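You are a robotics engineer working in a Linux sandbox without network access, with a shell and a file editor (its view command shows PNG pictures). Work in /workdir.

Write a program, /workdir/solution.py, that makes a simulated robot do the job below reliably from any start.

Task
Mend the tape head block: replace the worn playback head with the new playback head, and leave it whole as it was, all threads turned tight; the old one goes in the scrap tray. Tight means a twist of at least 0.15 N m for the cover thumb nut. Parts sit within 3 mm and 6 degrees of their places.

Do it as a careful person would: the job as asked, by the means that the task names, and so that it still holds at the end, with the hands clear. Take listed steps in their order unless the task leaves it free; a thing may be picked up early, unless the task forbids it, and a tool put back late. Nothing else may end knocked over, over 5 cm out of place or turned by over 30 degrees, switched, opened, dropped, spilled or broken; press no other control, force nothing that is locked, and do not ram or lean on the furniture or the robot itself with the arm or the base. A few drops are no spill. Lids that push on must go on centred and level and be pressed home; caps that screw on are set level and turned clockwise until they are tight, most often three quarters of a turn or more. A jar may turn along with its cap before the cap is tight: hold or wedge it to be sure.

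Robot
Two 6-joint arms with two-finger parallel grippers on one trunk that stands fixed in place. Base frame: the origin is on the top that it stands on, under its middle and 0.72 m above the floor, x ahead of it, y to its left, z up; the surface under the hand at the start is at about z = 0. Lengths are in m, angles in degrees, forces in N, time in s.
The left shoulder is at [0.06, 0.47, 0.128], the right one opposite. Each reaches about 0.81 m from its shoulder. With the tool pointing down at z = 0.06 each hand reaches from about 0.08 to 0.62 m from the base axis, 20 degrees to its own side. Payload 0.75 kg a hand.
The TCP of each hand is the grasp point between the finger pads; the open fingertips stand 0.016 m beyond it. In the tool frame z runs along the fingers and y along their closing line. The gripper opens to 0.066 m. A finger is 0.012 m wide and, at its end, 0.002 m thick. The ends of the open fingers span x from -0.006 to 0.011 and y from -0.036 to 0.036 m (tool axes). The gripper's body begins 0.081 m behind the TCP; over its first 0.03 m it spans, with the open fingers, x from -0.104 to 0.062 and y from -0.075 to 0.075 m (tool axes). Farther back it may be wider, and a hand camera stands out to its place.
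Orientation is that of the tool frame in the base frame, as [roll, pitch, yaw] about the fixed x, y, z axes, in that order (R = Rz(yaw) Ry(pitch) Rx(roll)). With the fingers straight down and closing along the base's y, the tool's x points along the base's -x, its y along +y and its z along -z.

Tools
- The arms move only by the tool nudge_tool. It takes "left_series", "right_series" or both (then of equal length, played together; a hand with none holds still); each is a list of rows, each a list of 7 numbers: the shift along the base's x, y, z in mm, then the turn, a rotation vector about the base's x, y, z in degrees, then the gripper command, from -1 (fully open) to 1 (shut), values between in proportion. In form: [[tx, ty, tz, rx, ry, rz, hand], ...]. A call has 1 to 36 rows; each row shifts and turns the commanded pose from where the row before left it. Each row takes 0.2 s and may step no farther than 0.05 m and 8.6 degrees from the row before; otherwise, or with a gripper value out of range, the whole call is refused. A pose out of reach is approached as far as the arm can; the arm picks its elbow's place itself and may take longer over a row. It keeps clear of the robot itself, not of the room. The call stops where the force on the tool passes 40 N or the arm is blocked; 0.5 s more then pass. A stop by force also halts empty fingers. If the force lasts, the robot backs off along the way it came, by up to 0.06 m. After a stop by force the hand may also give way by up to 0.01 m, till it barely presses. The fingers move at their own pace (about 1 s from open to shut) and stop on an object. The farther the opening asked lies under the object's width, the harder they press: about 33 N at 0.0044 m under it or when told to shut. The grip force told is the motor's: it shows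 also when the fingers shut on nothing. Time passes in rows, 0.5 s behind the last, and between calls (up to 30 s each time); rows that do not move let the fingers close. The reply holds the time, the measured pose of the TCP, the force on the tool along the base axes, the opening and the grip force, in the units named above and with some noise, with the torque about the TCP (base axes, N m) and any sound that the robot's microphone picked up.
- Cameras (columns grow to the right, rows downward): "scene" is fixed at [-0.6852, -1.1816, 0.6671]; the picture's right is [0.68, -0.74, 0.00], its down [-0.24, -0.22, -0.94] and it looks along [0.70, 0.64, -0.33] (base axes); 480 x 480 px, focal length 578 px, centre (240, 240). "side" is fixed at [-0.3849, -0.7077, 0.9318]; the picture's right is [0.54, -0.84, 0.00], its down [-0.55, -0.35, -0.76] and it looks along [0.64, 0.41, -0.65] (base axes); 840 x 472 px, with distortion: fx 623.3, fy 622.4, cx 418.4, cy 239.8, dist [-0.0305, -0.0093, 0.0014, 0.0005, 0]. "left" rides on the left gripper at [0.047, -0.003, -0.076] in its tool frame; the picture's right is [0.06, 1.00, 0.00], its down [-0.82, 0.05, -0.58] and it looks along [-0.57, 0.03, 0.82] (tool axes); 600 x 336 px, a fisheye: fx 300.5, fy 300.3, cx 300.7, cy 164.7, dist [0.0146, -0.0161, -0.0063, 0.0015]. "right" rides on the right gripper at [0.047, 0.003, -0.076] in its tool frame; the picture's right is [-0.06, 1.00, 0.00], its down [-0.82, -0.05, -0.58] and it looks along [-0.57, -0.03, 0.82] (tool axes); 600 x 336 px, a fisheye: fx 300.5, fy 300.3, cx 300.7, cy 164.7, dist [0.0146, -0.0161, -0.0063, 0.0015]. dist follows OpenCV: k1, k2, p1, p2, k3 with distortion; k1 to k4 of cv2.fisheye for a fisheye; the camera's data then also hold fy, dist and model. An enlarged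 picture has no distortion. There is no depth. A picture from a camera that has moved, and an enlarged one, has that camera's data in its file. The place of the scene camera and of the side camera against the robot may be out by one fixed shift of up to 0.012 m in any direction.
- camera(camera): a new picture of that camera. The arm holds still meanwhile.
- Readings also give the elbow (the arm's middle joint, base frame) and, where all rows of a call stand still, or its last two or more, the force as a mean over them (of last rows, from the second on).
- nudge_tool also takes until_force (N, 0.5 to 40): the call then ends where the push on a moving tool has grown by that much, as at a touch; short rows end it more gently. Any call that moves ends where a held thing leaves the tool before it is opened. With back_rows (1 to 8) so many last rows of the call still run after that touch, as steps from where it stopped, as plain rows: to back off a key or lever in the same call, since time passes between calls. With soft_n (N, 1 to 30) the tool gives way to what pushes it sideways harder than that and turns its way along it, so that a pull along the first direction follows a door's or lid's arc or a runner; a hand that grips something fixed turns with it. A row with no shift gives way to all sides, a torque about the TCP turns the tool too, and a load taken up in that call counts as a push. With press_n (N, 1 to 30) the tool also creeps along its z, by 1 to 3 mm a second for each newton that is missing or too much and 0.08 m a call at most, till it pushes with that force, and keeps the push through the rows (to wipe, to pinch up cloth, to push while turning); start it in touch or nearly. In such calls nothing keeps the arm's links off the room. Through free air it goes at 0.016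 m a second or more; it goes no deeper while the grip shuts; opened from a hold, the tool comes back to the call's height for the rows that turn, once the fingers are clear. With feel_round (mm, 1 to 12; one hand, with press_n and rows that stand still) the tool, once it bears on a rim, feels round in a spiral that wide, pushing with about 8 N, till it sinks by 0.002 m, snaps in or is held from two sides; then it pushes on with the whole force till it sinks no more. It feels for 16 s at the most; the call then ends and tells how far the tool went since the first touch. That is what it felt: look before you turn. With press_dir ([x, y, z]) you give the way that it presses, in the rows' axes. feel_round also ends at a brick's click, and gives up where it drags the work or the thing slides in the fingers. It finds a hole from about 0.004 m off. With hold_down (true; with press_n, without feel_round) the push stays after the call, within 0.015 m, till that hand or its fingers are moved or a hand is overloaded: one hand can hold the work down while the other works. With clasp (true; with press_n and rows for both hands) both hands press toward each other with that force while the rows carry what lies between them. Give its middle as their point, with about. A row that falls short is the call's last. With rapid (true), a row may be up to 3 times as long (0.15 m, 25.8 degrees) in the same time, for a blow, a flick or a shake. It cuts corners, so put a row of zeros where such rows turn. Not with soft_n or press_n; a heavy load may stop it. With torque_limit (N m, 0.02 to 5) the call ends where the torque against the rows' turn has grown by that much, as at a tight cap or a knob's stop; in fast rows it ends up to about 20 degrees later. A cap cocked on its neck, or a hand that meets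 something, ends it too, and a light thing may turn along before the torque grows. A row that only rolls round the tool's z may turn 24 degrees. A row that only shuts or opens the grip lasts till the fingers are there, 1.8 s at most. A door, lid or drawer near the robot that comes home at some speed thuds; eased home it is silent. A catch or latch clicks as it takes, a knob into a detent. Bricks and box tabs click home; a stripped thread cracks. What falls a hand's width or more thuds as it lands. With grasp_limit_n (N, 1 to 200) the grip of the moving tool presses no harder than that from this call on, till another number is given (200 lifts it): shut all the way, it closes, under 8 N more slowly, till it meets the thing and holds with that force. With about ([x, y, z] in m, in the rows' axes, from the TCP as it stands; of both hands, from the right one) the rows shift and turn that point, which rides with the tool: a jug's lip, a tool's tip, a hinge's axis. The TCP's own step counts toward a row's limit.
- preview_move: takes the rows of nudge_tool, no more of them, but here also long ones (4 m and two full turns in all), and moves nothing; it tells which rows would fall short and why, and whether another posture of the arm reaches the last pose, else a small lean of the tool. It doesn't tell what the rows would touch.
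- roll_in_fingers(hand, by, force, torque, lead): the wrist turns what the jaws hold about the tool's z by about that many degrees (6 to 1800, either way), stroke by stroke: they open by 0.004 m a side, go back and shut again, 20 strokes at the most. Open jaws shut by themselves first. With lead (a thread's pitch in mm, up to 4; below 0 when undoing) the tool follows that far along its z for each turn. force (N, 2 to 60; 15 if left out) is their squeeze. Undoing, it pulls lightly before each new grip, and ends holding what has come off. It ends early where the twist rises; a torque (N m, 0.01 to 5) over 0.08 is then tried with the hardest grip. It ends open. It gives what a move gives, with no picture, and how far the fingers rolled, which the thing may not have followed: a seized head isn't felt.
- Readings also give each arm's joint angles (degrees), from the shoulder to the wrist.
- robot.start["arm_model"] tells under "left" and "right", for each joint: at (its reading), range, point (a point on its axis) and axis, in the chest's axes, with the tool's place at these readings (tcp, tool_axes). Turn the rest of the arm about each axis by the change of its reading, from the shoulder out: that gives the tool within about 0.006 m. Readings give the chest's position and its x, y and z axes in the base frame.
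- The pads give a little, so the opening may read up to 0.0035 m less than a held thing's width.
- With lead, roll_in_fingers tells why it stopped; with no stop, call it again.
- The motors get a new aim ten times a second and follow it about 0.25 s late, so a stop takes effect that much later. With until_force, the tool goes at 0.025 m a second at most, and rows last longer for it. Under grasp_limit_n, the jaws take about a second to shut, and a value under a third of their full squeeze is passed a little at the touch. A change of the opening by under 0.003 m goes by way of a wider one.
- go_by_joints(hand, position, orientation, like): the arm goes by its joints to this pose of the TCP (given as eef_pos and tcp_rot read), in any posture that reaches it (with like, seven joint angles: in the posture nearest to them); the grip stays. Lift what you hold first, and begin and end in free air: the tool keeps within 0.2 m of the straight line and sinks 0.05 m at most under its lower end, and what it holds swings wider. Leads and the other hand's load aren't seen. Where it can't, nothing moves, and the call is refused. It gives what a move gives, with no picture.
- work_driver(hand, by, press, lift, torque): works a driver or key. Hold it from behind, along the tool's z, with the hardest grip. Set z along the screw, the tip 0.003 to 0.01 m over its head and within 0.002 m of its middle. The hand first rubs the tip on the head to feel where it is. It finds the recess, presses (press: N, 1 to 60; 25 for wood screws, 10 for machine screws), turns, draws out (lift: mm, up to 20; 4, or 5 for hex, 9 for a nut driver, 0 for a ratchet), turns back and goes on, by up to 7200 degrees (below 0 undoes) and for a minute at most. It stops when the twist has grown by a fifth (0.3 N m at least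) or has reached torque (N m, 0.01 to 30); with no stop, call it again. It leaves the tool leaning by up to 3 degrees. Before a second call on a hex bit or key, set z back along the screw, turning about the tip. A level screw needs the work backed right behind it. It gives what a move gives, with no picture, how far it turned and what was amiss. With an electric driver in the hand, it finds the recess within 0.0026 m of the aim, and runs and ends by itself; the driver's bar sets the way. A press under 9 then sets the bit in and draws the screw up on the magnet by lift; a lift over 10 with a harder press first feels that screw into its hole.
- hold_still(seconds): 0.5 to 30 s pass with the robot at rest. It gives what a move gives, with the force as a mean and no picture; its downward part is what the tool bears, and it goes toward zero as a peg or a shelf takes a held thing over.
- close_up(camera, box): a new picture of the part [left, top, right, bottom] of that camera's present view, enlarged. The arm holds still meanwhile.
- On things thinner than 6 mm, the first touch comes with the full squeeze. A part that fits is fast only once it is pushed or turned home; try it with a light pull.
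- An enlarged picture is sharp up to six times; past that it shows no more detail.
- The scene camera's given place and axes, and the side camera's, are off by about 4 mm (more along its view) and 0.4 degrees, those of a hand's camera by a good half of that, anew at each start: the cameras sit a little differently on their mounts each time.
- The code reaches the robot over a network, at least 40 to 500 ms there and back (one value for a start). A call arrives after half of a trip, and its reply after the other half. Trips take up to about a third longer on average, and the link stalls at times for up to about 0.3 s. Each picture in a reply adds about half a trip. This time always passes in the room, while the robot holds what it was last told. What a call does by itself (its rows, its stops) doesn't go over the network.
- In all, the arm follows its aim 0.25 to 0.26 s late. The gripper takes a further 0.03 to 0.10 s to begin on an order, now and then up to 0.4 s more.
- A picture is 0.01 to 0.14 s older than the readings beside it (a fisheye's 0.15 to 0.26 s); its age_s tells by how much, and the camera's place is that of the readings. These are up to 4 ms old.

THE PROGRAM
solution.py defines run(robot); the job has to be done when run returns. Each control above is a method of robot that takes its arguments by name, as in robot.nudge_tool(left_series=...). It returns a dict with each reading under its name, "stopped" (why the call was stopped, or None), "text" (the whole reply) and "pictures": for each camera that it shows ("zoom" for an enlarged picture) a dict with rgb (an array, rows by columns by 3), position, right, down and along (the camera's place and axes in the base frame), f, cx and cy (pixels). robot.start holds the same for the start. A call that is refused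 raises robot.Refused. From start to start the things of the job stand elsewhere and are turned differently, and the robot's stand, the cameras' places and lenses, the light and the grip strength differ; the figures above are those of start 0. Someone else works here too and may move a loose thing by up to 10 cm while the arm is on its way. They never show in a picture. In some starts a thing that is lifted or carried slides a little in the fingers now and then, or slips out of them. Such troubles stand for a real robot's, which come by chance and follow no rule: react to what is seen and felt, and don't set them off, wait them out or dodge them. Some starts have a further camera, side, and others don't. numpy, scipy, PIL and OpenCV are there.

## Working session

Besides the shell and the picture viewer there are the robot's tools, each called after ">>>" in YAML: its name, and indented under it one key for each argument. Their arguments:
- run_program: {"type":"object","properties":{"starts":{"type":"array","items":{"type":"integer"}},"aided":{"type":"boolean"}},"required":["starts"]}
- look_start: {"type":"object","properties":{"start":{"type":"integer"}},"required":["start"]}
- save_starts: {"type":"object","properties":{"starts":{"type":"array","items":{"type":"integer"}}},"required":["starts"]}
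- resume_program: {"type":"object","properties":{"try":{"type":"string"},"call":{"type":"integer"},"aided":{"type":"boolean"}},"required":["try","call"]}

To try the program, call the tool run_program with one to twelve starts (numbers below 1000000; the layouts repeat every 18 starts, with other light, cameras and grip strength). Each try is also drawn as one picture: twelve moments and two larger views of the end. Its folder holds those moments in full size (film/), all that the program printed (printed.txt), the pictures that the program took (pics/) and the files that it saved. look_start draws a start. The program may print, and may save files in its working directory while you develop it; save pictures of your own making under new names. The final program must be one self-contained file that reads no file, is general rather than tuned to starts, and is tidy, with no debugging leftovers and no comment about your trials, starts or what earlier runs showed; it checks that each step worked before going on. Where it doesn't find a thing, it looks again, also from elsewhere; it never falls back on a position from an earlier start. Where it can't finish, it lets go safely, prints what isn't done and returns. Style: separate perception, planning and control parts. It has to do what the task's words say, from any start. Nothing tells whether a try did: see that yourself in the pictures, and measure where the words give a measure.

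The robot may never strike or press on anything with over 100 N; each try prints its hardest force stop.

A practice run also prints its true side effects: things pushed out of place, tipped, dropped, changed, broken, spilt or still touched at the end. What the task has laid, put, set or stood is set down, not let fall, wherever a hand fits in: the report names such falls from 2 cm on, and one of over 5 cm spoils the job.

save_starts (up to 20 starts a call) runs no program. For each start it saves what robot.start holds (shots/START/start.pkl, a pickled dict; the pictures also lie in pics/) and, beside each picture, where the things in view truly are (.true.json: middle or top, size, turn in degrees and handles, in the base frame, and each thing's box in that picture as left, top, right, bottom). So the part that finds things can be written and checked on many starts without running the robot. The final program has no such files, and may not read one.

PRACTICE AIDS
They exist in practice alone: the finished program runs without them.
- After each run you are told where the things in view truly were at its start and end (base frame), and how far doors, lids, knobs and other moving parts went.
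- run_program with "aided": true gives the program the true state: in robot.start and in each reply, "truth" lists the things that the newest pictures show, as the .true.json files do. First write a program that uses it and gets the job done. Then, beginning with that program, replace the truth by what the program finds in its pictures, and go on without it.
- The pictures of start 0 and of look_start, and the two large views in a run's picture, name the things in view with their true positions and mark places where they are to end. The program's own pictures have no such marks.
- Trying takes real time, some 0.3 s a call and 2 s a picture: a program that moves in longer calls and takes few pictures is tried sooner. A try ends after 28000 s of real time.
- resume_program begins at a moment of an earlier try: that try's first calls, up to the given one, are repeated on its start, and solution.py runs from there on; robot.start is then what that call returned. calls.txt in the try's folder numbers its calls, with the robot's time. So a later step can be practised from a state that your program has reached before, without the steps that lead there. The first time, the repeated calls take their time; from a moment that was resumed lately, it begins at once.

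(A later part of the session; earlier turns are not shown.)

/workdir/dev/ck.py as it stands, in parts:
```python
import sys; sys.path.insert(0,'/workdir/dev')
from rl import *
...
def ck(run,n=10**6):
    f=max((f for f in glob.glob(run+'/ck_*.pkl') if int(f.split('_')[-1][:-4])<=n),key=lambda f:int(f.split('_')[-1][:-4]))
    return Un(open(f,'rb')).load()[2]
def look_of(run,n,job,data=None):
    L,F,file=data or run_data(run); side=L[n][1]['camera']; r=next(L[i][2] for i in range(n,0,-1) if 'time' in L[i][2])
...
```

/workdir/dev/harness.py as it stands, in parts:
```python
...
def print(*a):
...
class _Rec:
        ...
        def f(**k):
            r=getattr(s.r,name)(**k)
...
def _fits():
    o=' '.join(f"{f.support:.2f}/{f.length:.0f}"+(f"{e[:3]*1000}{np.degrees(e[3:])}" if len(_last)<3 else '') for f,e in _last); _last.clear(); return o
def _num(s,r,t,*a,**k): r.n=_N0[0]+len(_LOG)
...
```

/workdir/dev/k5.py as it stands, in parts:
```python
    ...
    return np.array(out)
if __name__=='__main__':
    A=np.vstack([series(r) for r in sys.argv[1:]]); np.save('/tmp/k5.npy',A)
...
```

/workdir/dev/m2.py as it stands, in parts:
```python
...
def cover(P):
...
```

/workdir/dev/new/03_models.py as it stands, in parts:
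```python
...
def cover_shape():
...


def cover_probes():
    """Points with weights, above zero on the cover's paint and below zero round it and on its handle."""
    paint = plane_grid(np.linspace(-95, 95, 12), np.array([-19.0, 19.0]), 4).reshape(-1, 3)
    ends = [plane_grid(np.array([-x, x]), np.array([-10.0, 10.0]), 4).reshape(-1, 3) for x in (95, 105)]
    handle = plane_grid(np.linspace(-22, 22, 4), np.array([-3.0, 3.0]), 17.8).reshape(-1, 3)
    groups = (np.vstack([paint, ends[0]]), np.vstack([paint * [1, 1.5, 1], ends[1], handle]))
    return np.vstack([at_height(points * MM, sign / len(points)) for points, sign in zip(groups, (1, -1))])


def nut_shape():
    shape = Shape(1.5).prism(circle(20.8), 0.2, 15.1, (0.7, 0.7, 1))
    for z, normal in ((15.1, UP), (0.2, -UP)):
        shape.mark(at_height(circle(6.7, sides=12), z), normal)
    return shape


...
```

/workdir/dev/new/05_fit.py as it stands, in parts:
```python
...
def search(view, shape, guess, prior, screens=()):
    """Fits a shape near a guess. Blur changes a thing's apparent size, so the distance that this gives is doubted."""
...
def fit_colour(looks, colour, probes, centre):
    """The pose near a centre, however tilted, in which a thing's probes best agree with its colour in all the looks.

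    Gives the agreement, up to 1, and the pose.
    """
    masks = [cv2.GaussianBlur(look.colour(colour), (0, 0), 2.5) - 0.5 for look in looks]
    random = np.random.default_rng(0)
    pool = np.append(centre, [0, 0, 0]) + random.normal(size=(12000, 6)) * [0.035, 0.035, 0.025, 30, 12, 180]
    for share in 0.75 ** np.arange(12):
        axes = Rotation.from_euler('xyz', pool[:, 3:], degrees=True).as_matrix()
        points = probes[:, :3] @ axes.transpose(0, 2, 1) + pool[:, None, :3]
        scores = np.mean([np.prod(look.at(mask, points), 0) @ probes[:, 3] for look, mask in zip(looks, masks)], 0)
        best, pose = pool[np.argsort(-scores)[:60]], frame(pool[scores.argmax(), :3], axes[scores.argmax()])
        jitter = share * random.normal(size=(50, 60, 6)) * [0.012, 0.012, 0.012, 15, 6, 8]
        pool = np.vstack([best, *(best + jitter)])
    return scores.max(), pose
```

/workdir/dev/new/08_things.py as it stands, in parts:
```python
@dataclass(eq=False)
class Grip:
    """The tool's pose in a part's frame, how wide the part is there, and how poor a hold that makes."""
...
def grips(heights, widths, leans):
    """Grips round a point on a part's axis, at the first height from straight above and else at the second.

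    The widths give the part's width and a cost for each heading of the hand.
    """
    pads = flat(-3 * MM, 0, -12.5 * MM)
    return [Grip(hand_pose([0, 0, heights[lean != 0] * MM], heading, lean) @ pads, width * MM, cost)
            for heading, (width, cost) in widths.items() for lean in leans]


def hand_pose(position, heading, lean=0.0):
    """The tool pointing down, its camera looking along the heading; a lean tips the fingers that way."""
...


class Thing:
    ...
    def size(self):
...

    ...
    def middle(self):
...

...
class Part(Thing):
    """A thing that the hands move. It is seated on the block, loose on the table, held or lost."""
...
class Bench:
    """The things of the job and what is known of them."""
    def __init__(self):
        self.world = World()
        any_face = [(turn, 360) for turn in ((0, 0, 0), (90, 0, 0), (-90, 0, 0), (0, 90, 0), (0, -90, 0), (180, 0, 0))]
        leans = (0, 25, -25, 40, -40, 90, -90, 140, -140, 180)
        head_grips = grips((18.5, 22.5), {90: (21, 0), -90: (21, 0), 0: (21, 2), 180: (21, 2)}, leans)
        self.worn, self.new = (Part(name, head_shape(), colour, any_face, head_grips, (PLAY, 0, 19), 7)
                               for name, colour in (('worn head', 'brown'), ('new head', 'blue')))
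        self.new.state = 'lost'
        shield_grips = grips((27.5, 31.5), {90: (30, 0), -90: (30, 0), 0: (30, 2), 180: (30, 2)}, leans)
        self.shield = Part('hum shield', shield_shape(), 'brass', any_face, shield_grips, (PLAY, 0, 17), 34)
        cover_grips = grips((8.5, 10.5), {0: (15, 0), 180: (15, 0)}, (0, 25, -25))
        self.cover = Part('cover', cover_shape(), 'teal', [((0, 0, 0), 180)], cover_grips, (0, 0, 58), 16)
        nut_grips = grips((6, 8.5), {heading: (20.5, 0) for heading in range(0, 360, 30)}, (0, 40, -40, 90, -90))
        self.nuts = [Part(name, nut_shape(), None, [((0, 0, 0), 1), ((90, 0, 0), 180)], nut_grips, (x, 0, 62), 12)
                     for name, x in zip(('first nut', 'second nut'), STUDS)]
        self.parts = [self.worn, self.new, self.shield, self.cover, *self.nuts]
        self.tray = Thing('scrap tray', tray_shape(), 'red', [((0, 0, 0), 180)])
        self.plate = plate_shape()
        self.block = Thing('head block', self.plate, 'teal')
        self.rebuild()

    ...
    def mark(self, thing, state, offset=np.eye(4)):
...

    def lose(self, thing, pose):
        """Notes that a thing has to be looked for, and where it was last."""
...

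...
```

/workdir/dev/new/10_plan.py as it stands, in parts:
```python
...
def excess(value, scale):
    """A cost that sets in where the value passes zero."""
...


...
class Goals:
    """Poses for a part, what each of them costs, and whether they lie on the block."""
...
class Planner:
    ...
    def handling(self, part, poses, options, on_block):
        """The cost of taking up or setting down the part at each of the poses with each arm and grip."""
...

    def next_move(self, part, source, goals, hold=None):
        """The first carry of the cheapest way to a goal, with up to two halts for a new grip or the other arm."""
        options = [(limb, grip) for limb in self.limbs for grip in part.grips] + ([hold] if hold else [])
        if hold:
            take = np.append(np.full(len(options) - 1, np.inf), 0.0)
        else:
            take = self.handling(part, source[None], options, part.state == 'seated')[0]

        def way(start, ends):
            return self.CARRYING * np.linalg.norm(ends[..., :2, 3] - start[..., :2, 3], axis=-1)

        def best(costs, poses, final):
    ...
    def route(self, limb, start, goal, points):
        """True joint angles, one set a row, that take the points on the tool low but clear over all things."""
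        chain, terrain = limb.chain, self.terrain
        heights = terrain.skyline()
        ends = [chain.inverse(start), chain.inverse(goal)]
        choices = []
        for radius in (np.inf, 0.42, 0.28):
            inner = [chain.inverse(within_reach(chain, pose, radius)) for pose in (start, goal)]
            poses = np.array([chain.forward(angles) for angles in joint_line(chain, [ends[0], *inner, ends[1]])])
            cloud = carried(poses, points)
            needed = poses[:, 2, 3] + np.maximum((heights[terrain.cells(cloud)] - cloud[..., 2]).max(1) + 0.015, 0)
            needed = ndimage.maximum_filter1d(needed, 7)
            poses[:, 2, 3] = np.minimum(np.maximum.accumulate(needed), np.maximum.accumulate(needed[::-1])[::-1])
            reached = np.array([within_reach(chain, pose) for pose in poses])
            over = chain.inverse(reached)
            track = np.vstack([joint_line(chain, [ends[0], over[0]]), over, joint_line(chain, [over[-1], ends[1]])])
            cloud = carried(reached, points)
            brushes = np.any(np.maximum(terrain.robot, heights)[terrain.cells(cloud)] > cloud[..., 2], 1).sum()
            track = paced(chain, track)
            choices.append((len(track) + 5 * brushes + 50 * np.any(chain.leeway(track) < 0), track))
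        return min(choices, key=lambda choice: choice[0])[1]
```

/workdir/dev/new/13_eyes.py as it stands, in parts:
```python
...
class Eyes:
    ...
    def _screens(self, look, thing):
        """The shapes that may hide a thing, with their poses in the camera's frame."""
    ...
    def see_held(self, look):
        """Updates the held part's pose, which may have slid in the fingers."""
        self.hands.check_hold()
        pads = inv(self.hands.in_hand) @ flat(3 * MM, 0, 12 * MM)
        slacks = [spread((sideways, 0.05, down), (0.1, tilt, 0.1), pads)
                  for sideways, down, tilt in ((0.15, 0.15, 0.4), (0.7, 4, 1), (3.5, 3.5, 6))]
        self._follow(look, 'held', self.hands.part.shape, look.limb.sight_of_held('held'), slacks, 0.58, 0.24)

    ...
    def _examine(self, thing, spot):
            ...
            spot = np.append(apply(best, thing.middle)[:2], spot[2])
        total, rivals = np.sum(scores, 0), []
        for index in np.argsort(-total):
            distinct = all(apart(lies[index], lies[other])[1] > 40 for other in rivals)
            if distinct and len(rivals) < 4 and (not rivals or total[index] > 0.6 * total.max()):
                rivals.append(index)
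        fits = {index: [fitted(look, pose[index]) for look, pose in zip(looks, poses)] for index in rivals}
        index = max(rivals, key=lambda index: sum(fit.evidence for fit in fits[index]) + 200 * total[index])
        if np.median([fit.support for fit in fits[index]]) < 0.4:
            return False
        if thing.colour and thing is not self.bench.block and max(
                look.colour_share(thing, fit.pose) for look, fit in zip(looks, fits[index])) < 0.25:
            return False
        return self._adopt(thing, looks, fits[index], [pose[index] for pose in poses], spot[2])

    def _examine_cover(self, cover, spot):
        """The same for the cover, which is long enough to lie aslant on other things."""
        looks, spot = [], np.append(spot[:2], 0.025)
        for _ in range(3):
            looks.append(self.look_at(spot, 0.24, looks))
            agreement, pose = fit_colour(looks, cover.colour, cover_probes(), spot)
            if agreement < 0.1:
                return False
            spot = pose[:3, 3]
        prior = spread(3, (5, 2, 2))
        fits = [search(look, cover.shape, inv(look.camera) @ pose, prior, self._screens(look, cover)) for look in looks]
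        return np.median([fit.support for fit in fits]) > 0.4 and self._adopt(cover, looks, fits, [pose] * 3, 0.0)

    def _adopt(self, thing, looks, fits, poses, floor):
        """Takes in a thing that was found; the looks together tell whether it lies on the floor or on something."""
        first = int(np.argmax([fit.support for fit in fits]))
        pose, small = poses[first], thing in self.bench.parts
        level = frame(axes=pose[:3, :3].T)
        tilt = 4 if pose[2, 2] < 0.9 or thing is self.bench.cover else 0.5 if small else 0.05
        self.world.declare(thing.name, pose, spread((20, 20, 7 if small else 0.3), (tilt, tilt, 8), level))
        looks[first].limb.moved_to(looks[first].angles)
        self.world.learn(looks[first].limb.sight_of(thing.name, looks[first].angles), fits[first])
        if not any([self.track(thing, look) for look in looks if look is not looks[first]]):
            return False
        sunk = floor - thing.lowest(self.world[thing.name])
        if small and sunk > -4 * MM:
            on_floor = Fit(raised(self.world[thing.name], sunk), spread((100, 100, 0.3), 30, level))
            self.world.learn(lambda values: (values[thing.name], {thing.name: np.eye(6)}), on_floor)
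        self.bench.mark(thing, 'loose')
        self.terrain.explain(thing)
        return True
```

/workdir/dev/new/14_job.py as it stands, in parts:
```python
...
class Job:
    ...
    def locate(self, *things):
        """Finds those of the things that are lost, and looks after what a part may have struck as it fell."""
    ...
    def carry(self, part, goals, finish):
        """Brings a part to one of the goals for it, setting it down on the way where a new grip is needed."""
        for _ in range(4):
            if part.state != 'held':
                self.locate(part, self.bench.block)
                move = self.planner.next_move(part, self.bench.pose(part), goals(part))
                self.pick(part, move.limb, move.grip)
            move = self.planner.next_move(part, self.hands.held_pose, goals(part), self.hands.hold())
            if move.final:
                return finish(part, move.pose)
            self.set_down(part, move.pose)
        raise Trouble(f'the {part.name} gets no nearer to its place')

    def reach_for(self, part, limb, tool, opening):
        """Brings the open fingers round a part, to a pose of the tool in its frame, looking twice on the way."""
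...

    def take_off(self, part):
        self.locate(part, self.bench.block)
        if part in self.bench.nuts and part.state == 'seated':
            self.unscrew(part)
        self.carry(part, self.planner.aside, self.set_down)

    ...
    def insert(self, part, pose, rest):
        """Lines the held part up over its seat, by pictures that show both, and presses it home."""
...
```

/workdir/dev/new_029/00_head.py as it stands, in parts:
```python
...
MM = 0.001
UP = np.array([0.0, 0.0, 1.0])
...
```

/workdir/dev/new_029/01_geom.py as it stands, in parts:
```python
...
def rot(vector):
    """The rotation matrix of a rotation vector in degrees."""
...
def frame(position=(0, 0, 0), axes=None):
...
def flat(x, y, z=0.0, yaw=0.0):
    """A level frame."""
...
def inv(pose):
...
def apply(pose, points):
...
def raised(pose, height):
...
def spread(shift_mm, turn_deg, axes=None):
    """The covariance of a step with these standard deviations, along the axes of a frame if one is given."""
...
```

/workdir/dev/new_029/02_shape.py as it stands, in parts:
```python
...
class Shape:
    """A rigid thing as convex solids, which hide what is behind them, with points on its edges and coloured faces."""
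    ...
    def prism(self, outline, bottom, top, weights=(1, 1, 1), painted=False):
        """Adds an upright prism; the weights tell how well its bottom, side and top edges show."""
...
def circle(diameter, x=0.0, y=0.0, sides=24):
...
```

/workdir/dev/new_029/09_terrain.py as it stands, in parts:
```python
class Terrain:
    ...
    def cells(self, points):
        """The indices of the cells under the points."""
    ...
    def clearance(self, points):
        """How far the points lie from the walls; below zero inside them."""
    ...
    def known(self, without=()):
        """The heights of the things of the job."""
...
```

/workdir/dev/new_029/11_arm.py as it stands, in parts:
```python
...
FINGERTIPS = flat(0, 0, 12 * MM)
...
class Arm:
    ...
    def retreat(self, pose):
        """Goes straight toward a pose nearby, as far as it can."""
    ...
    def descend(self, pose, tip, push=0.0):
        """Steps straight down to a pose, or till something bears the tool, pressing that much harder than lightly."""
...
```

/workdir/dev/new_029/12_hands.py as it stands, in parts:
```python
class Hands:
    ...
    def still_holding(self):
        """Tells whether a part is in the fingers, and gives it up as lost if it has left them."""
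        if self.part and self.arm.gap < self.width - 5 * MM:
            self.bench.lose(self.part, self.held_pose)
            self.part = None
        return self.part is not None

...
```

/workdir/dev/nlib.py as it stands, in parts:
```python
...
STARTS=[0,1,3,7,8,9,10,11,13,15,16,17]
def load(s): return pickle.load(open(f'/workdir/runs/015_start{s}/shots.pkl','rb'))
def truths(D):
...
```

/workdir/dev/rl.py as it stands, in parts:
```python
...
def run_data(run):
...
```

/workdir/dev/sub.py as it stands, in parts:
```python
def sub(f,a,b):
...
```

```bash
cd /workdir; cat > /tmp/e2.py <<'E'
import sys; sys.path.insert(0,'/workdir/dev')
from sub import sub
sub('03_models.py','''    shape = Shape(1.5).prism(circle(20.8), 0.2, 15.1, (0.7, 0.7, 1))
''','''    shape = Shape(1.5).prism(circle(13.4), 0.2, 4.3, (1, 0.7, 0)).prism(circle(20.8), 4.3, 15.1, (0.7, 0.7, 1))
''')
sub('03_models.py','''def cover_probes():''','''def cover_rocked(side):
    """The move of the cover, as it lies on its handle, by which its long edge on that side goes down to the table."""
    pivot = flat(0, side * 7.3 * MM, 17.8 * MM)
    return pivot @ frame(axes=rot((side * 40, 0, 0))) @ inv(pivot)


def cover_probes():''')
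sub('05_fit.py','''        axes = Rotation.from_euler('xyz', pool[:, 3:], degrees=True).as_matrix()
''','''        pool[:, 2] = np.abs(pool[:, 2])
        axes = Rotation.from_euler('xyz', pool[:, 3:], degrees=True).as_matrix()
''')
sub('08_things.py','''    pads = flat(-3 * MM, 0, -12.5 * MM)
    return [Grip(hand_pose([0, 0, heights[lean != 0] * MM], heading, lean) @ pads, width * MM, cost)
            for heading, (width, cost) in widths.items() for lean in leans]
''','''    return [Grip(hand_pose([0, 0, heights[lean != 0] * MM], heading, lean) @ inv(PADS), width * MM, cost)
            for heading, (width, cost) in widths.items() for lean in leans]


def cover_holds(y, z, roll, width):
    """The hand's two poses at a point of the cover's cross-section, rolled that far from above about its length."""
    point = frame((0, y * MM, z * MM), rot((roll, 0, 0)))
    return [Grip(point @ hand_pose((0, 0, 0), heading) @ inv(PADS), width * MM) for heading in (0, 180)]
''')
sub('08_things.py','''@dataclass(eq=False)
class Grip:''','''PADS = flat(3 * MM, 0, 12.5 * MM)  # where the fingers bear on a part, in the tool's frame


@dataclass(eq=False)
class Grip:''')
sub('08_things.py','''        self.cover = Part('cover', cover_shape(), 'teal', [((0, 0, 0), 180)], cover_grips, (0, 0, 58), 16)
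        nut_grips = grips((6, 8.5), {heading: (20.5, 0) for heading in range(0, 360, 30)}, (0, 40, -40, 90, -90))
        self.nuts = [Part(name, nut_shape(), None, [((0, 0, 0), 1), ((90, 0, 0), 180)], nut_grips, (x, 0, 62), 12)
''','''        cover_grips += cover_holds(0, 8, 180, 47.7) + cover_holds(14, 2, -90, 4) + cover_holds(-14, 2, 90, 4)
        cover_rests = [((0, 0, 0), 180), ((180, 0, 0), 180), ((35, 0, 0), 360)]
        self.cover = Part('cover', cover_shape(), 'teal', cover_rests, cover_grips, (0, 0, 58), 16)
        nut_grips = grips((6, 7.7), {heading: (20.5, 0) for heading in range(0, 360, 30)}, (0, 40, -40, 140, -140))
        nut_rests = [((0, 0, 0), 1), ((90, 0, 0), 360), ((180, 0, 0), 1)]
        self.nuts = [Part(name, nut_shape(), None, nut_rests, nut_grips, (x, 0, 62), 12)
''')
sub('13_eyes.py','''inv(self.hands.in_hand) @ flat(3 * MM, 0, 12 * MM)''','''inv(self.hands.in_hand) @ PADS''')
sub('12_hands.py','self.arm.gap < self.width - 5 * MM','self.arm.gap < max(self.width - 5 * MM, self.width / 2)')
sub('10_plan.py','''            return self.CARRYING * np.linalg.norm(ends[..., :2, 3] - start[..., :2, 3], axis=-1)
''','''            walls = excess(0.16 - self.terrain.clearance(np.linspace(start[:3, 3], ends[:, :3, 3], 8)), 0.015).mean(0)
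            return (self.CARRYING + walls) * np.linalg.norm(ends[:, :2, 3] - start[:2, 3], axis=1)
''')
sub('10_plan.py','(np.inf, 0.42, 0.28)','(np.inf, 0.42, 0.28, 0.2)')
sub('10_plan.py','''    def next_move(self,''','''    def options(self, holds):
        return [(limb, grip) for limb in self.limbs for grip in holds]

    def pinching(self, cover, poses):
        """The cost of taking the cover by a long edge at each of the poses."""
        pinches = [grip for grip in cover.grips if abs(grip.pose[1, 2]) > 0.9]
        return self.handling(cover, poses, self.options(pinches), False).min(1)

    def for_rocking(self, cover):
        """Places where the cover can lie on its handle, and be rocked and pinched."""
        sites = self.sites(cover, cover.rests[1:2])
        return Goals(sites.poses, sites.costs + self.pinching(cover, sites.poses @ cover_rocked(1)))

    def rocking(self, cover):
        """The arm and the tool's pose that rock the cover on its handle: level if it is not, else fit for a pinch."""
        pose = self.bench.pose(cover)
        if abs(pose[2, 1]) > 0.35:
            side, cost = np.sign(pose[2, 1]), 0.0
        else:
            cost, side = min((self.pinching(cover, (pose @ cover_rocked(side))[None])[0], side) for side in (-1, 1))
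        options = self.options(cover_holds(side * 19, -7, 180, 0))
        costs = self.handling(cover, pose[None], options, False)[0] + cost
        return options[costs.argmin()] if costs.min() < 2 * self.HANDLING else None

    def next_move(self,''')
sub('10_plan.py','''        options = [(limb, grip) for limb in self.limbs for grip in part.grips] + ([hold] if hold else [])''','''        options = self.options(part.grips) + ([hold] if hold else [])''')
sub('14_job.py','''    def take_off(self, part):
        self.locate(part, self.bench.block)
''','''    def ready(self, part):
        """Finds a part and the block; a cover that has fallen onto its handle is rocked till it can be pinched."""
        for _ in range(5):
            self.locate(part, self.bench.block)
            if part is not self.bench.cover or part.state != 'loose':
                return
            pose = self.bench.pose(part)
            if pose[2, 2] > 0 or self.planner.pinching(part, pose[None])[0] < 3 * self.planner.HANDLING:
                return
            self.rock(part)

    def rock(self, cover):
        """Presses down one long edge of the cover, or carries it to where that can be done."""
        press = self.planner.rocking(cover)
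        if press is None:
            return self.carry(cover, self.planner.for_rocking, self.set_down)
        arm = self.reach_for(cover, press[0], press[1].pose, 0)
        self.bench.lose(cover, self.bench.pose(cover))
        arm.descend(raised(arm.pose, -0.015), FINGERTIPS)
        arm.retreat(raised(arm.pose, 0.05))

    def take_off(self, part):
        self.ready(part)
''')
sub('14_job.py','''        self.locate(part, self.bench.block)
        if part.state == 'seated':''','''        self.ready(part)
        if part.state == 'seated':''')
sub('13_eyes.py','''        prior = spread(3, (5, 2, 2))
        fits = [search(look, cover.shape, inv(look.camera) @ pose, prior, self._screens(look, cover)) for look in looks]
        return np.median([fit.support for fit in fits]) > 0.4 and self._adopt(cover, looks, fits, [pose] * 3, 0.0)
''','''        sides = [pose, pose @ frame(4.4 * MM * UP, rot((180, 0, 0)))]
        fits = [[search(look, cover.shape, inv(look.camera) @ side, spread(3, (5, 2, 2)), self._screens(look, cover))
                 for look in looks] for side in sides]
        up = np.argmax([sum(fit.evidence for fit in row) for row in fits])
        return self._adopt(cover, looks, fits[up], [sides[up]] * len(looks), 0.0)
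''')
sub('13_eyes.py','''        if np.median([fit.support for fit in fits[index]]) < 0.4:
            return False
''','')
sub('13_eyes.py','''        first = int(np.argmax([fit.support for fit in fits]))
''','''        if np.median([fit.support for fit in fits]) < 0.4:
            return False
        first = int(np.argmax([fit.support for fit in fits]))
''')
sub('13_eyes.py','''        self.bench.mark(thing, 'loose')
        self.terrain.explain''','''        middle = apply(self.world[thing.name], thing.middle)
        if thing.size.max() < 0.05 and self.terrain.known([thing])[self.terrain.cells(middle)] > middle[2]:
            return False
        self.bench.mark(thing, 'loose')
        self.terrain.explain''')
E
python3 /tmp/e2.py; sed -n '/def _examine(self/,/def _examine_cover/p' dev/new/13_eyes.py
cat > /tmp/t4.py <<'E'
# replays _examine on recorded pictures
import sys; sys.path.insert(0,'/workdir/dev')
from ck import *
import nlib
def replay(run,ns,name,spot,ckn=None):
    run='/workdir/runs/'+run; D=run_data(run); job=ck(run,ckn or ns[0]); fresh=Bench(); b=job.bench
    for a,c in zip(b.parts,fresh.parts): a.shape,a.rests,a.grips=c.shape,c.rests,c.grips
    thing=b.nuts[0] if name=='nut' else getattr(b,name); b.lose(thing,None)
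    looks=iter([look_of(run,n,job,D) for n in ns]); job.eyes.look_at=lambda *a,**k: next(looks)
    out=[]; s0=nlib.search
    def s(*a,**k): f=s0(*a,**k); out.append(f'{f.support:.2f}/{f.length:.0f}'); return f
    nlib.search=s
    try: r=(job.eyes._examine_cover if name=='cover' else job.eyes._examine)(thing,np.array(spot)/1000)
    except StopIteration: r='more'
    nlib.search=s0
    p=b.world[thing.name] if r is True else np.eye(4)
    print(run[-12:],ns,r,(p[:3,3]*1000).round(1),p[2,:3],' '.join(out)); return job
if __name__=='__main__':
    replay('030_start3',[103,105,107],'nut',[467,-116,0])
    replay('030_start3',[623,625,628],'nut',[337,9,0]) if 0 else 0
    replay('030_start3',[636,638,640],'nut',[334.6,7,0])
    replay('030_start116',[597,599,601],'nut',[241,-12.5,0])
    replay('030_start116',[832,834,836],'nut',[162,-305,0])
    replay('030_start3',[888,890,892],'nut',[230,-205,16])
    replay('030_start14',[96],'nut',[191.7,-73.2,0])
    replay('030_start14',[146,148,150],'nut',[328,-252,0])
    for a in (('030_start9',[177,179,181],'cover',[204,-170,0]),('030_start10',[168,170,172],'cover',[215,30,0]),('029_start116',[167,169,171],'cover',[252,-107,0])):
        job=replay(*a); c=job.bench.cover; t=time.time(); print(job.planner.pinching(c,job.bench.pose(c)[None]), (lambda r:r and (r[0].side,r[1].pose[:3,3]))(job.planner.rocking(c)),time.time()-t)
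E
python3 /tmp/t4.py
```

```text
    def _examine(self, thing, spot):
        """Looks at a spot from three sides, and takes the thing's pose from the pictures if they show it there."""
        size, lies = thing.size.max(), thing.lies()
        looks, scores, poses = [], [], []

        def fitted(look, pose):
            prior = spread((3, 3, 7), (3.5, 3.5, 4), frame(thing.middle, pose[:3, :3].T))
            return search(look, thing.shape, inv(look.camera) @ pose, prior, self._screens(look, thing))

        for _ in range(3):
            looks.append(self.look_at(spot + UP * thing.size[2] / 2, 0.13 + 0.55 * size, looks))
            swept = self._sweep(looks[-1], thing, spot, 0.025 + 0.45 * size)
            scores.append(swept[0])
            poses.append(swept[1])
            best = poses[-1][scores[-1].argmax()]
            if len(looks) == 1 and fitted(looks[0], best).support < 0.3:
                return False
            spot = np.append(apply(best, thing.middle)[:2], spot[2])
        total, rivals = np.sum(scores, 0), []
        for index in np.argsort(-total):
            distinct = all(apart(lies[index], lies[other])[1] > 40 for other in rivals)
            if distinct and len(rivals) < 4 and (not rivals or total[index] > 0.6 * total.max()):
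                rivals.append(index)
        fits = {index: [fitted(look, pose[index]) for look, pose in zip(looks, poses)] for index in rivals}
        index = max(rivals, key=lambda index: sum(fit.evidence for fit in fits[index]) + 200 * total[index])
        if thing.colour and thing is not self.bench.block and max(
                look.colour_share(thing, fit.pose) for look, fit in zip(looks, fits[index])) < 0.25:
            return False
        return self._adopt(thing, looks, fits[index], [pose[index] for pose in poses], spot[2])

    def _examine_cover(self, cover, spot):
s/030_start3 [103, 105, 107] True [ 470.8 -116.2   15.1] [-0.    0.01 -1.  ] 0.65/56 0.65/56 0.71/56 0.74/46 0.54/56 0.64/47 0.60/47 0.65/56 0.68/55
s/030_start3 [636, 638, 640] True [329.4  -0.3  10.5] [0. 1. 0.] 0.51/53 0.51/53 0.50/54 0.63/33 0.26/55 0.41/49 0.38/68 0.51/53 0.51/54 0.48/54 0.50/54
030_start116 [597, 599, 601] True [247.1  -7.5  10.5] [-0.    1.    0.01] 0.49/56 0.49/56 0.53/52 0.67/36 0.42/34 0.45/52 0.41/55 0.37/57 0.39/55 0.30/56 0.32/51 0.33/53 0.35/55 0.48/55 0.49/56 0.53/53
030_start116 [832, 834, 836] True [ 165.9 -302.9   10.4] [-0.  1.  0.] 0.51/52 0.48/50 0.43/35 0.32/51 0.51/52 0.38/38 0.29/51 0.11/51 0.46/35 0.24/52 0.31/51
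s/030_start3 [888, 890, 892] False [0. 0. 0.] [0. 0. 1.] 0.47/22 0.70/20 0.77/18 0.00/0 0.47/22 0.30/48 0.22/63 0.39/19 0.55/16 0.93/6 0.53/19 0.46/15 0.00/0 0.51/55 0.78/23 0.50/52 0.71/43
/030_start14 [96] more [0. 0. 0.] [0. 0. 1.] 0.51/55
/030_start14 [146, 148, 150] False [0. 0. 0.] [0. 0. 1.] 0.41/18 0.18/25 0.94/9 0.16/48
s/030_start9 [177, 179, 181] True [ 194.6 -132.8   18.1] [-0.01 -0.   -1.  ] 0.72/230 0.70/213 0.76/228 0.87/179 0.84/161 0.94/173 0.87/179 0.83/161
[inf] ('right', array([ 0.  , -0.02, -0.02])) 0.09797811508178711
/030_start10 [168, 170, 172] True [219.2  22.5  18.7] [-0.    0.65 -0.76] 0.55/235 0.59/262 0.72/241 0.64/193 0.74/231 0.88/120 0.63/194 0.74/231
[inf] ('left', array([ 0.  ,  0.02, -0.02])) 0.04967331886291504
029_start116 [167, 169, 171] True [ 252.2 -108.9    0.1] [0.   0.01 1.  ] 0.70/247 0.83/209 0.88/247 0.81/187 0.84/160 0.93/190 0.70/246 0.81/208
[inf] None 0.0897665023803711
```

```bash
cd /workdir; ls dev/new; wc -l dev/new/*.py; awk 'length>120 {print FILENAME": "FNR}' dev/new/*.py; cat dev/build.sh; ls runs | tail -20
```

```text
00_head.py
01_geom.py
02_shape.py
03_models.py
04_view.py
05_fit.py
06_kin.py
07_world.py
08_things.py
09_terrain.py
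10_plan.py
11_arm.py
12_hands.py
13_eyes.py
14_job.py
    23 dev/new/00_head.py
    80 dev/new/01_geom.py
   119 dev/new/02_shape.py
   102 dev/new/03_models.py
    79 dev/new/04_view.py
   201 dev/new/05_fit.py
    72 dev/new/06_kin.py
   147 dev/new/07_world.py
   143 dev/new/08_things.py
   111 dev/new/09_terrain.py
   283 dev/new/10_plan.py
   218 dev/new/11_arm.py
   100 dev/new/12_hands.py
   264 dev/new/13_eyes.py
   323 dev/new/14_job.py
  2265 total
#!/bin/bash
# build.sh [dev]: concatenates dev/new into solution.py; with dev, appends the logging harness
cd /workdir; python - "$@" <<'P'
import glob,sys,os
parts=[open(f).read().strip('\n') for f in sorted(glob.glob('dev/new/*.py'))]
text='\n\n\n'.join(parts)+'\n'
if len(sys.argv)>1: text+='\n\n'+open('dev/harness.py').read().replace('DROPS={}','DROPS='+os.environ.get('DROPS','{}')).replace('RESUME=None','RESUME='+(repr(sys.argv[2]) if len(sys.argv)>2 else 'None')).replace('STEPS=None','STEPS='+(sys.argv[3] if len(sys.argv)>3 else 'None'))
open('solution.py','w').write(text); print(len(text.splitlines()),'lines')
P
029_start100
029_start101
029_start103
029_start106
029_start108
029_start109
029_start111
029_start115
029_start116
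029_start117
029_start119
029_start127
030_start10
030_start101
030_start116
030_start14
030_start2
030_start3
030_start6
030_start9
```

```bash
cd /workdir; cat dev/new/00_head.py dev/new/01_geom.py dev/new/02_shape.py dev/new/03_models.py
```

```text
"""Mends the tape head block: takes it apart, swaps the worn playback head for the new one and rebuilds it.

The hand cameras find every part by fitting a model of its edges. The same fits calibrate the soft arms as they work.
Lengths are in metres and angles in degrees; the outlines of the models are in millimetres.
"""
from contextlib import suppress
from dataclasses import dataclass

import cv2
import numpy as np
from scipy import ndimage
from scipy.spatial.transform import Rotation

MM = 0.001
UP = np.array([0.0, 0.0, 1.0])


class Trouble(Exception):
    """A step did not work out."""


class OutOfSight(Trouble):
    """No camera can be brought to a spot."""
# ======================================================================================================================
# Geometry
# ======================================================================================================================

def unit(vector):
    vector = np.asarray(vector, float)
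    return vector / np.maximum(np.linalg.norm(vector, axis=-1, keepdims=True), 1e-12)


def wrap(degrees):
    return (degrees + 180.0) % 360.0 - 180.0


def rot(vector):
    """The rotation matrix of a rotation vector in degrees."""
    return cv2.Rodrigues(np.radians(np.asarray(vector, float)))[0]


def frame(position=(0, 0, 0), axes=None):
    pose = np.eye(4)
    pose[:3, 3] = position
    if axes is not None:
        pose[:3, :3] = axes
    return pose


def flat(x, y, z=0.0, yaw=0.0):
    """A level frame."""
    return frame((x, y, z), rot((0, 0, yaw)))


def inv(pose):
    return frame(-pose[:3, :3].T @ pose[:3, 3], pose[:3, :3].T)


def apply(pose, points):
    return np.asarray(points, float) @ pose[:3, :3].T + pose[:3, 3]


def raised(pose, height):
    return flat(0, 0, height) @ pose


def drawn_back(tool, distance):
    """The tool's pose moved back along its fingers."""
    return tool @ flat(0, 0, -distance)


def twist(step):
    """The frame displaced by a step (shift in m, turn in radians)."""
    return frame(step[:3], rot(np.degrees(step[3:])))


def untwist(pose):
    return np.concatenate([pose[:3, 3], Rotation.from_matrix(pose[:3, :3]).as_rotvec()])


def apart(pose, other):
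    """The distance and the angle between two poses."""
    step = untwist(inv(pose) @ other)
    return np.linalg.norm(step[:3]), np.degrees(np.linalg.norm(step[3:]))


def adjoint(pose):
    """Carries a small step from the pose's own frame into its parent frame."""
    matrix = np.zeros((6, 6))
    matrix[:3, :3] = matrix[3:, 3:] = pose[:3, :3]
    matrix[:3, 3:] = np.cross(pose[:3, 3], pose[:3, :3].T).T
    return matrix


def spread(shift_mm, turn_deg, axes=None):
    """The covariance of a step with these standard deviations, along the axes of a frame if one is given."""
    sigma = np.concatenate([np.broadcast_to(shift_mm, 3) * MM, np.radians(np.broadcast_to(turn_deg, 3))])
    carry = np.eye(6) if axes is None else adjoint(axes)
    return carry @ np.diag(sigma ** 2) @ carry.T


def plane_grid(xs, ys, z):
    return np.stack(np.broadcast_arrays(xs[:, None], ys[None], z), -1)
# ======================================================================================================================
# Perception: models of the things
# ======================================================================================================================

class Shape:
    """A rigid thing as convex solids, which hide what is behind them, with points on its edges and coloured faces."""

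    def __init__(self, spacing=2.0):
        self.spacing = spacing * MM
        self.solids = []
        self.edges = np.zeros((0, 14))  # point, tangent, two face normals, whether the surface is smooth, weight
        self.paint = np.zeros((0, 7))  # point, normal, area

    @property
    def corners(self):
        return np.vstack([corners for *_, corners in self.solids])

    def _edge(self, a, b, normal_a, normal_b, smooth, weight):
        if weight > 0:
            length = np.linalg.norm(b - a)
            count = max(1, round(length / self.spacing))
            rest = [*(b - a) / length, *normal_a, *normal_b, smooth, weight * min(1.0, 1.5 * length / self.spacing)]
            points = a + np.outer((np.arange(count) + 0.5) / count, b - a)
            self.edges = np.vstack([self.edges, np.hstack([points, np.tile(rest, (count, 1))])])

    def _face(self, corner, side_a, side_b):
        """Colours a parallelogram."""
        shares = [(np.arange(count) + 0.5) / count
                  for count in (1 + int(np.linalg.norm(side) / (4 * self.spacing)) for side in (side_a, side_b))]
        points = corner + plane_grid(*shares, 0).reshape(-1, 3)[:, :2] @ [side_a, side_b]
        normal = np.cross(side_a, side_b)
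        rest = [*unit(normal), np.linalg.norm(normal) / len(points)]
        self.paint = np.vstack([self.paint, np.hstack([points, np.tile(rest, (len(points), 1))])])

    def _solid(self, planes, offsets, corners):
        middle = (corners.min(0) + corners.max(0)) / 2
        self.solids.append((planes, offsets, middle, np.linalg.norm(corners - middle, axis=1).max(), corners))

    def prism(self, outline, bottom, top, weights=(1, 1, 1), painted=False):
        """Adds an upright prism; the weights tell how well its bottom, side and top edges show."""
        ring = np.asarray(outline, float) * MM
        along = np.roll(ring, -1, 0) - ring
        normals = unit(np.column_stack([along[:, 1], -along[:, 0], 0 * along[:, 0]]))
        low, high = at_height(ring, bottom * MM), at_height(ring, top * MM)
        for i, normal in enumerate(normals):
            j = (i + 1) % len(ring)
            self._edge(low[i], low[j], normal, -UP, False, weights[0])
            self._edge(low[i], high[i], normal, normals[i - 1], normal @ normals[i - 1] > 0.85, weights[1])
            self._edge(high[i], high[j], normal, UP, False, weights[2])
            if painted:
                self._face(low[i], low[j] - low[i], high[i] - low[i])
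        if painted:
            self._face(high.min(0), *np.diag(np.ptp(high, axis=0))[:2])
        offsets = np.concatenate([np.sum(normals * low, 1), [top * MM, -bottom * MM]])
        self._solid(np.vstack([normals, UP, -UP]), offsets, np.vstack([low, high]))
        return self

    def mark(self, points, normal=UP, weight=1.0, closed=True):
        """Adds a line drawn on a face."""
        points = np.asarray(points, float) * MM
        for i in range(len(points) - (not closed)):
            self._edge(points[i], points[(i + 1) % len(points)], normal, normal, False, weight)
        return self

    def add(self, other, pose, painted=False):
        """Adds another shape at a pose."""
        def carried(rows, vectors):
            turned = [rows[:, k:k + 3] @ pose[:3, :3].T for k in range(3, 3 + 3 * vectors, 3)]
            return np.hstack([apply(pose, rows[:, :3]), *turned, rows[:, 3 + 3 * vectors:]])
        self.edges = np.vstack([self.edges, carried(other.edges, 3)])
        if painted:
            self.paint = np.vstack([self.paint, carried(other.paint, 1)])
        for planes, offsets, _, _, corners in other.solids:
            planes = planes @ pose[:3, :3].T
            self._solid(planes, offsets + planes @ pose[:3, 3], apply(pose, corners))
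        return self

    def hides(self, eye, points, margin=-0.15 * MM):
        """Which of the points the solids, grown by a margin, hide from the eye."""
        hidden = np.zeros(len(points), bool)
        rays = points - eye
        directions = unit(rays)
        for planes, offsets, middle, radius, _ in self.solids:
            miss = np.sum((middle - eye) ** 2) - (directions @ (middle - eye)) ** 2
            near = np.flatnonzero((miss < (radius + abs(margin)) ** 2) & ~hidden)
            if len(near):
                rate = rays[near] @ planes.T
                rate[np.abs(rate) < 1e-12] = 1e-12
                crossing = (offsets + margin - planes @ eye) / rate
                enter = np.where(rate < 0, crossing, 0).max(1)
                leave = np.where(rate > 0, crossing, 1).min(1)
                hidden[near[enter < np.minimum(leave, 1)]] = True
        return hidden

    def edges_seen_from(self, eye):
        """The edge points that the shape itself leaves in view of the eye."""
        sight = unit(eye - self.edges[:, :3])
        a, b = np.sum(self.edges[:, 6:9] * sight, 1), np.sum(self.edges[:, 9:12] * sight, 1)
        edges = self.edges[np.where(self.edges[:, 12] > 0, (a > 0) != (b > 0), np.maximum(a, b) > 0.03)]
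        return edges[~self.hides(eye, edges[:, :3])]

    def paint_seen_from(self, eye):
        """The coloured points in view of the eye, and the area that each of them shows to it."""
        areas = self.paint[:, 6] * np.sum(self.paint[:, 3:6] * unit(eye - self.paint[:, :3]), 1)
        shown = (areas > 0) & ~self.hides(eye, self.paint[:, :3])
        return self.paint[shown, :3], areas[shown]


def rectangle(length, width, x=0.0, y=0.0):
    return np.array([[-1, -1], [1, -1], [1, 1], [-1, 1]]) * [length / 2, width / 2] + [x, y]


def circle(diameter, x=0.0, y=0.0, sides=24):
    angles = np.arange(sides) * 2 * np.pi / sides
    return np.column_stack([np.cos(angles), np.sin(angles)]) * diameter / 2 * (1 + 3.3 / sides ** 2) + [x, y]


def at_height(outline, z):
    return np.column_stack([outline, np.full(len(outline), z)])
STUDS = (-88.0, 88.0)
PLAY = 48.0
THREAD = 6 * MM  # how far a nut rises before it is free of its stud's thread


def head_shape():
    """A tape head standing on its plug, its curved face toward -y."""
    def outline(half):
        radius = (half ** 2 + 4.8 ** 2) / (2 * 4.8)
        angles = np.linspace(-1, 1, 9) * np.arcsin(half / radius)
        face = np.column_stack([radius * np.sin(angles), radius * (1 - np.cos(angles)) - half])
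        return np.vstack([face, [[half, half], [-half, half]]])
    shape = Shape(1.5).prism(rectangle(12, 12), 0.7, 7, (0.5, 0.7, 0)).prism(outline(10.7), 7, 29, (0.7, 0.7, 0))
    return shape.prism(outline(10.85), 29, 31.9, (1, 0.7, 1), painted=True)


def plate_shape():
    """The head block without the parts that come off, its tape guides toward -y."""
    shape = Shape(2.5).prism(rectangle(209.2, 119.1), 4.3, 15.8, (0.5, 0.5, 1))
    for side in (-1, 1):
        for y in (-51.2, 51.2):
            shape.mark(at_height(circle(5.2, side * 96.3, y, 12), 17.2))
        shape.prism(circle(16, side * 80, -41), 17, 41.3, (0, 0, 0))
        shape.prism(circle(20, side * 80, -41), 41.3, 43.3, (0, 0, 1))
        shape.mark(at_height(circle(8.45, side * 80, -41, 12), 43.3))
    for x in STUDS:
        shape.prism(circle(13.5, x, 0), 17, 58, (0, 0.5, 0.7)).prism(circle(6, x, 0, 12), 58, 73.3, (0, 0.3, 0.3))
    for x in (-PLAY, 0, PLAY):
        shape.prism(rectangle(24.1, 24.1, x), 17, 26.3, (1, 0.7, 0.5))
        shape.mark(at_height(rectangle(13.8, 13.8, x), 26.3), weight=0.3)
    for x in (-PLAY, 0):
        shape.add(head_shape(), flat(x * MM, 0, 19 * MM))
    return shape


def cover_shape():
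    shape = Shape(2.5).prism(rectangle(200, 47.7), 0.4, 4, painted=True)
    for x in STUDS:
        shape.mark(at_height(circle(7.5, x, 0, 16), 4))
    return shape.prism(rectangle(55, 14.6), 4, 17.8, (0.5, 0.5, 0.7))


def cover_rocked(side):
    """The move of the cover, as it lies on its handle, by which its long edge on that side goes down to the table."""
    pivot = flat(0, side * 7.3 * MM, 17.8 * MM)
    return pivot @ frame(axes=rot((side * 40, 0, 0))) @ inv(pivot)


def cover_probes():
    """Points with weights, above zero on the cover's paint and below zero round it and on its handle."""
    paint = plane_grid(np.linspace(-95, 95, 12), np.array([-19.0, 19.0]), 4).reshape(-1, 3)
    ends = [plane_grid(np.array([-x, x]), np.array([-10.0, 10.0]), 4).reshape(-1, 3) for x in (95, 105)]
    handle = plane_grid(np.linspace(-22, 22, 4), np.array([-3.0, 3.0]), 17.8).reshape(-1, 3)
    groups = (np.vstack([paint, ends[0]]), np.vstack([paint * [1, 1.5, 1], ends[1], handle]))
    return np.vstack([at_height(points * MM, sign / len(points)) for points, sign in zip(groups, (1, -1))])


def nut_shape():
    shape = Shape(1.5).prism(circle(13.4), 0.2, 4.3, (1, 0.7, 0)).prism(circle(20.8), 4.3, 15.1, (0.7, 0.7, 1))
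    for z, normal in ((15.1, UP), (0.2, -UP)):
        shape.mark(at_height(circle(6.7, sides=12), z), normal)
    return shape


def shield_shape():
    """The hum shield, open below, its window toward -y."""
    shape = Shape(1.5).prism(rectangle(31.2, 31.2), 0.3, 39, (1, 0.7, 0.8), painted=True)
    shape.mark(at_height(rectangle(26, 26), 0.3), -UP)
    window = [(-12.6, -15.6, 12), (12.6, -15.6, 12), (12.6, -15.6, 35.4), (-12.6, -15.6, 35.4)]
    return shape.mark(window, np.array([0.0, -1.0, 0.0]))


def tray_shape():
    shape = Shape(2.5).prism(rectangle(124, 104), 0, 4, (0, 0, 0.5), painted=True)
    for side in (-1, 1):
        shape.prism(rectangle(3, 104, side * 63.5, 0), 0, 22, (0.5, 0, 0.8))
        shape.prism(rectangle(124, 3, 0, side * 53.5), 0, 22, (0.5, 0, 0.8))
    return shape


def finger_shape(gap):
    """The outline of the fingertips as the hand's camera sees it, in the tool's frame."""
    shape = Shape(1.5)
    for side in (-1, 1):
        for line in ([(9.1, 0, 15.5), (-1.05, 0, 14.9), (-15.5, 3.9, -27.3)], [(9.1, 1.1, 15.5), (14.7, 13.3, -12.6)]):
            shape.mark((np.array(line) + [0, gap / MM / 2, 0]) * [1, side, 1], unit([0.57, 0, -0.82]), closed=False)
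    return shape


FINGER_PIECES = (
    ((9.1, 0, 15.5), (-1.05, 0, 14.9), (9.1, 1.1, 15.5), (-27.5, 7.1, -62), (20, 25, -39), (21.5, 4.5, -44)),
    ((21.5, 4.5, -44), (27, 5, -50), (27.5, 70, -50), (-27.5, 7.1, -62), (-10, 70, -70), (25, 5, -66)),
)


def finger_points(gap, pieces=FINGER_PIECES, steps=8):
    """For each convex piece of the two fingers, points that fill it, in the tool's frame."""
    shares = np.linspace(0, 1, steps)[:, None, None, None]
    for side in (-1, 1):
        for piece in pieces:
            corners = (np.array(piece) * MM + [0, gap / 2, 0]) * [1, side, 1]
            yield (corners * shares + corners[:, None] * (1 - shares)).reshape(-1, 3)
```

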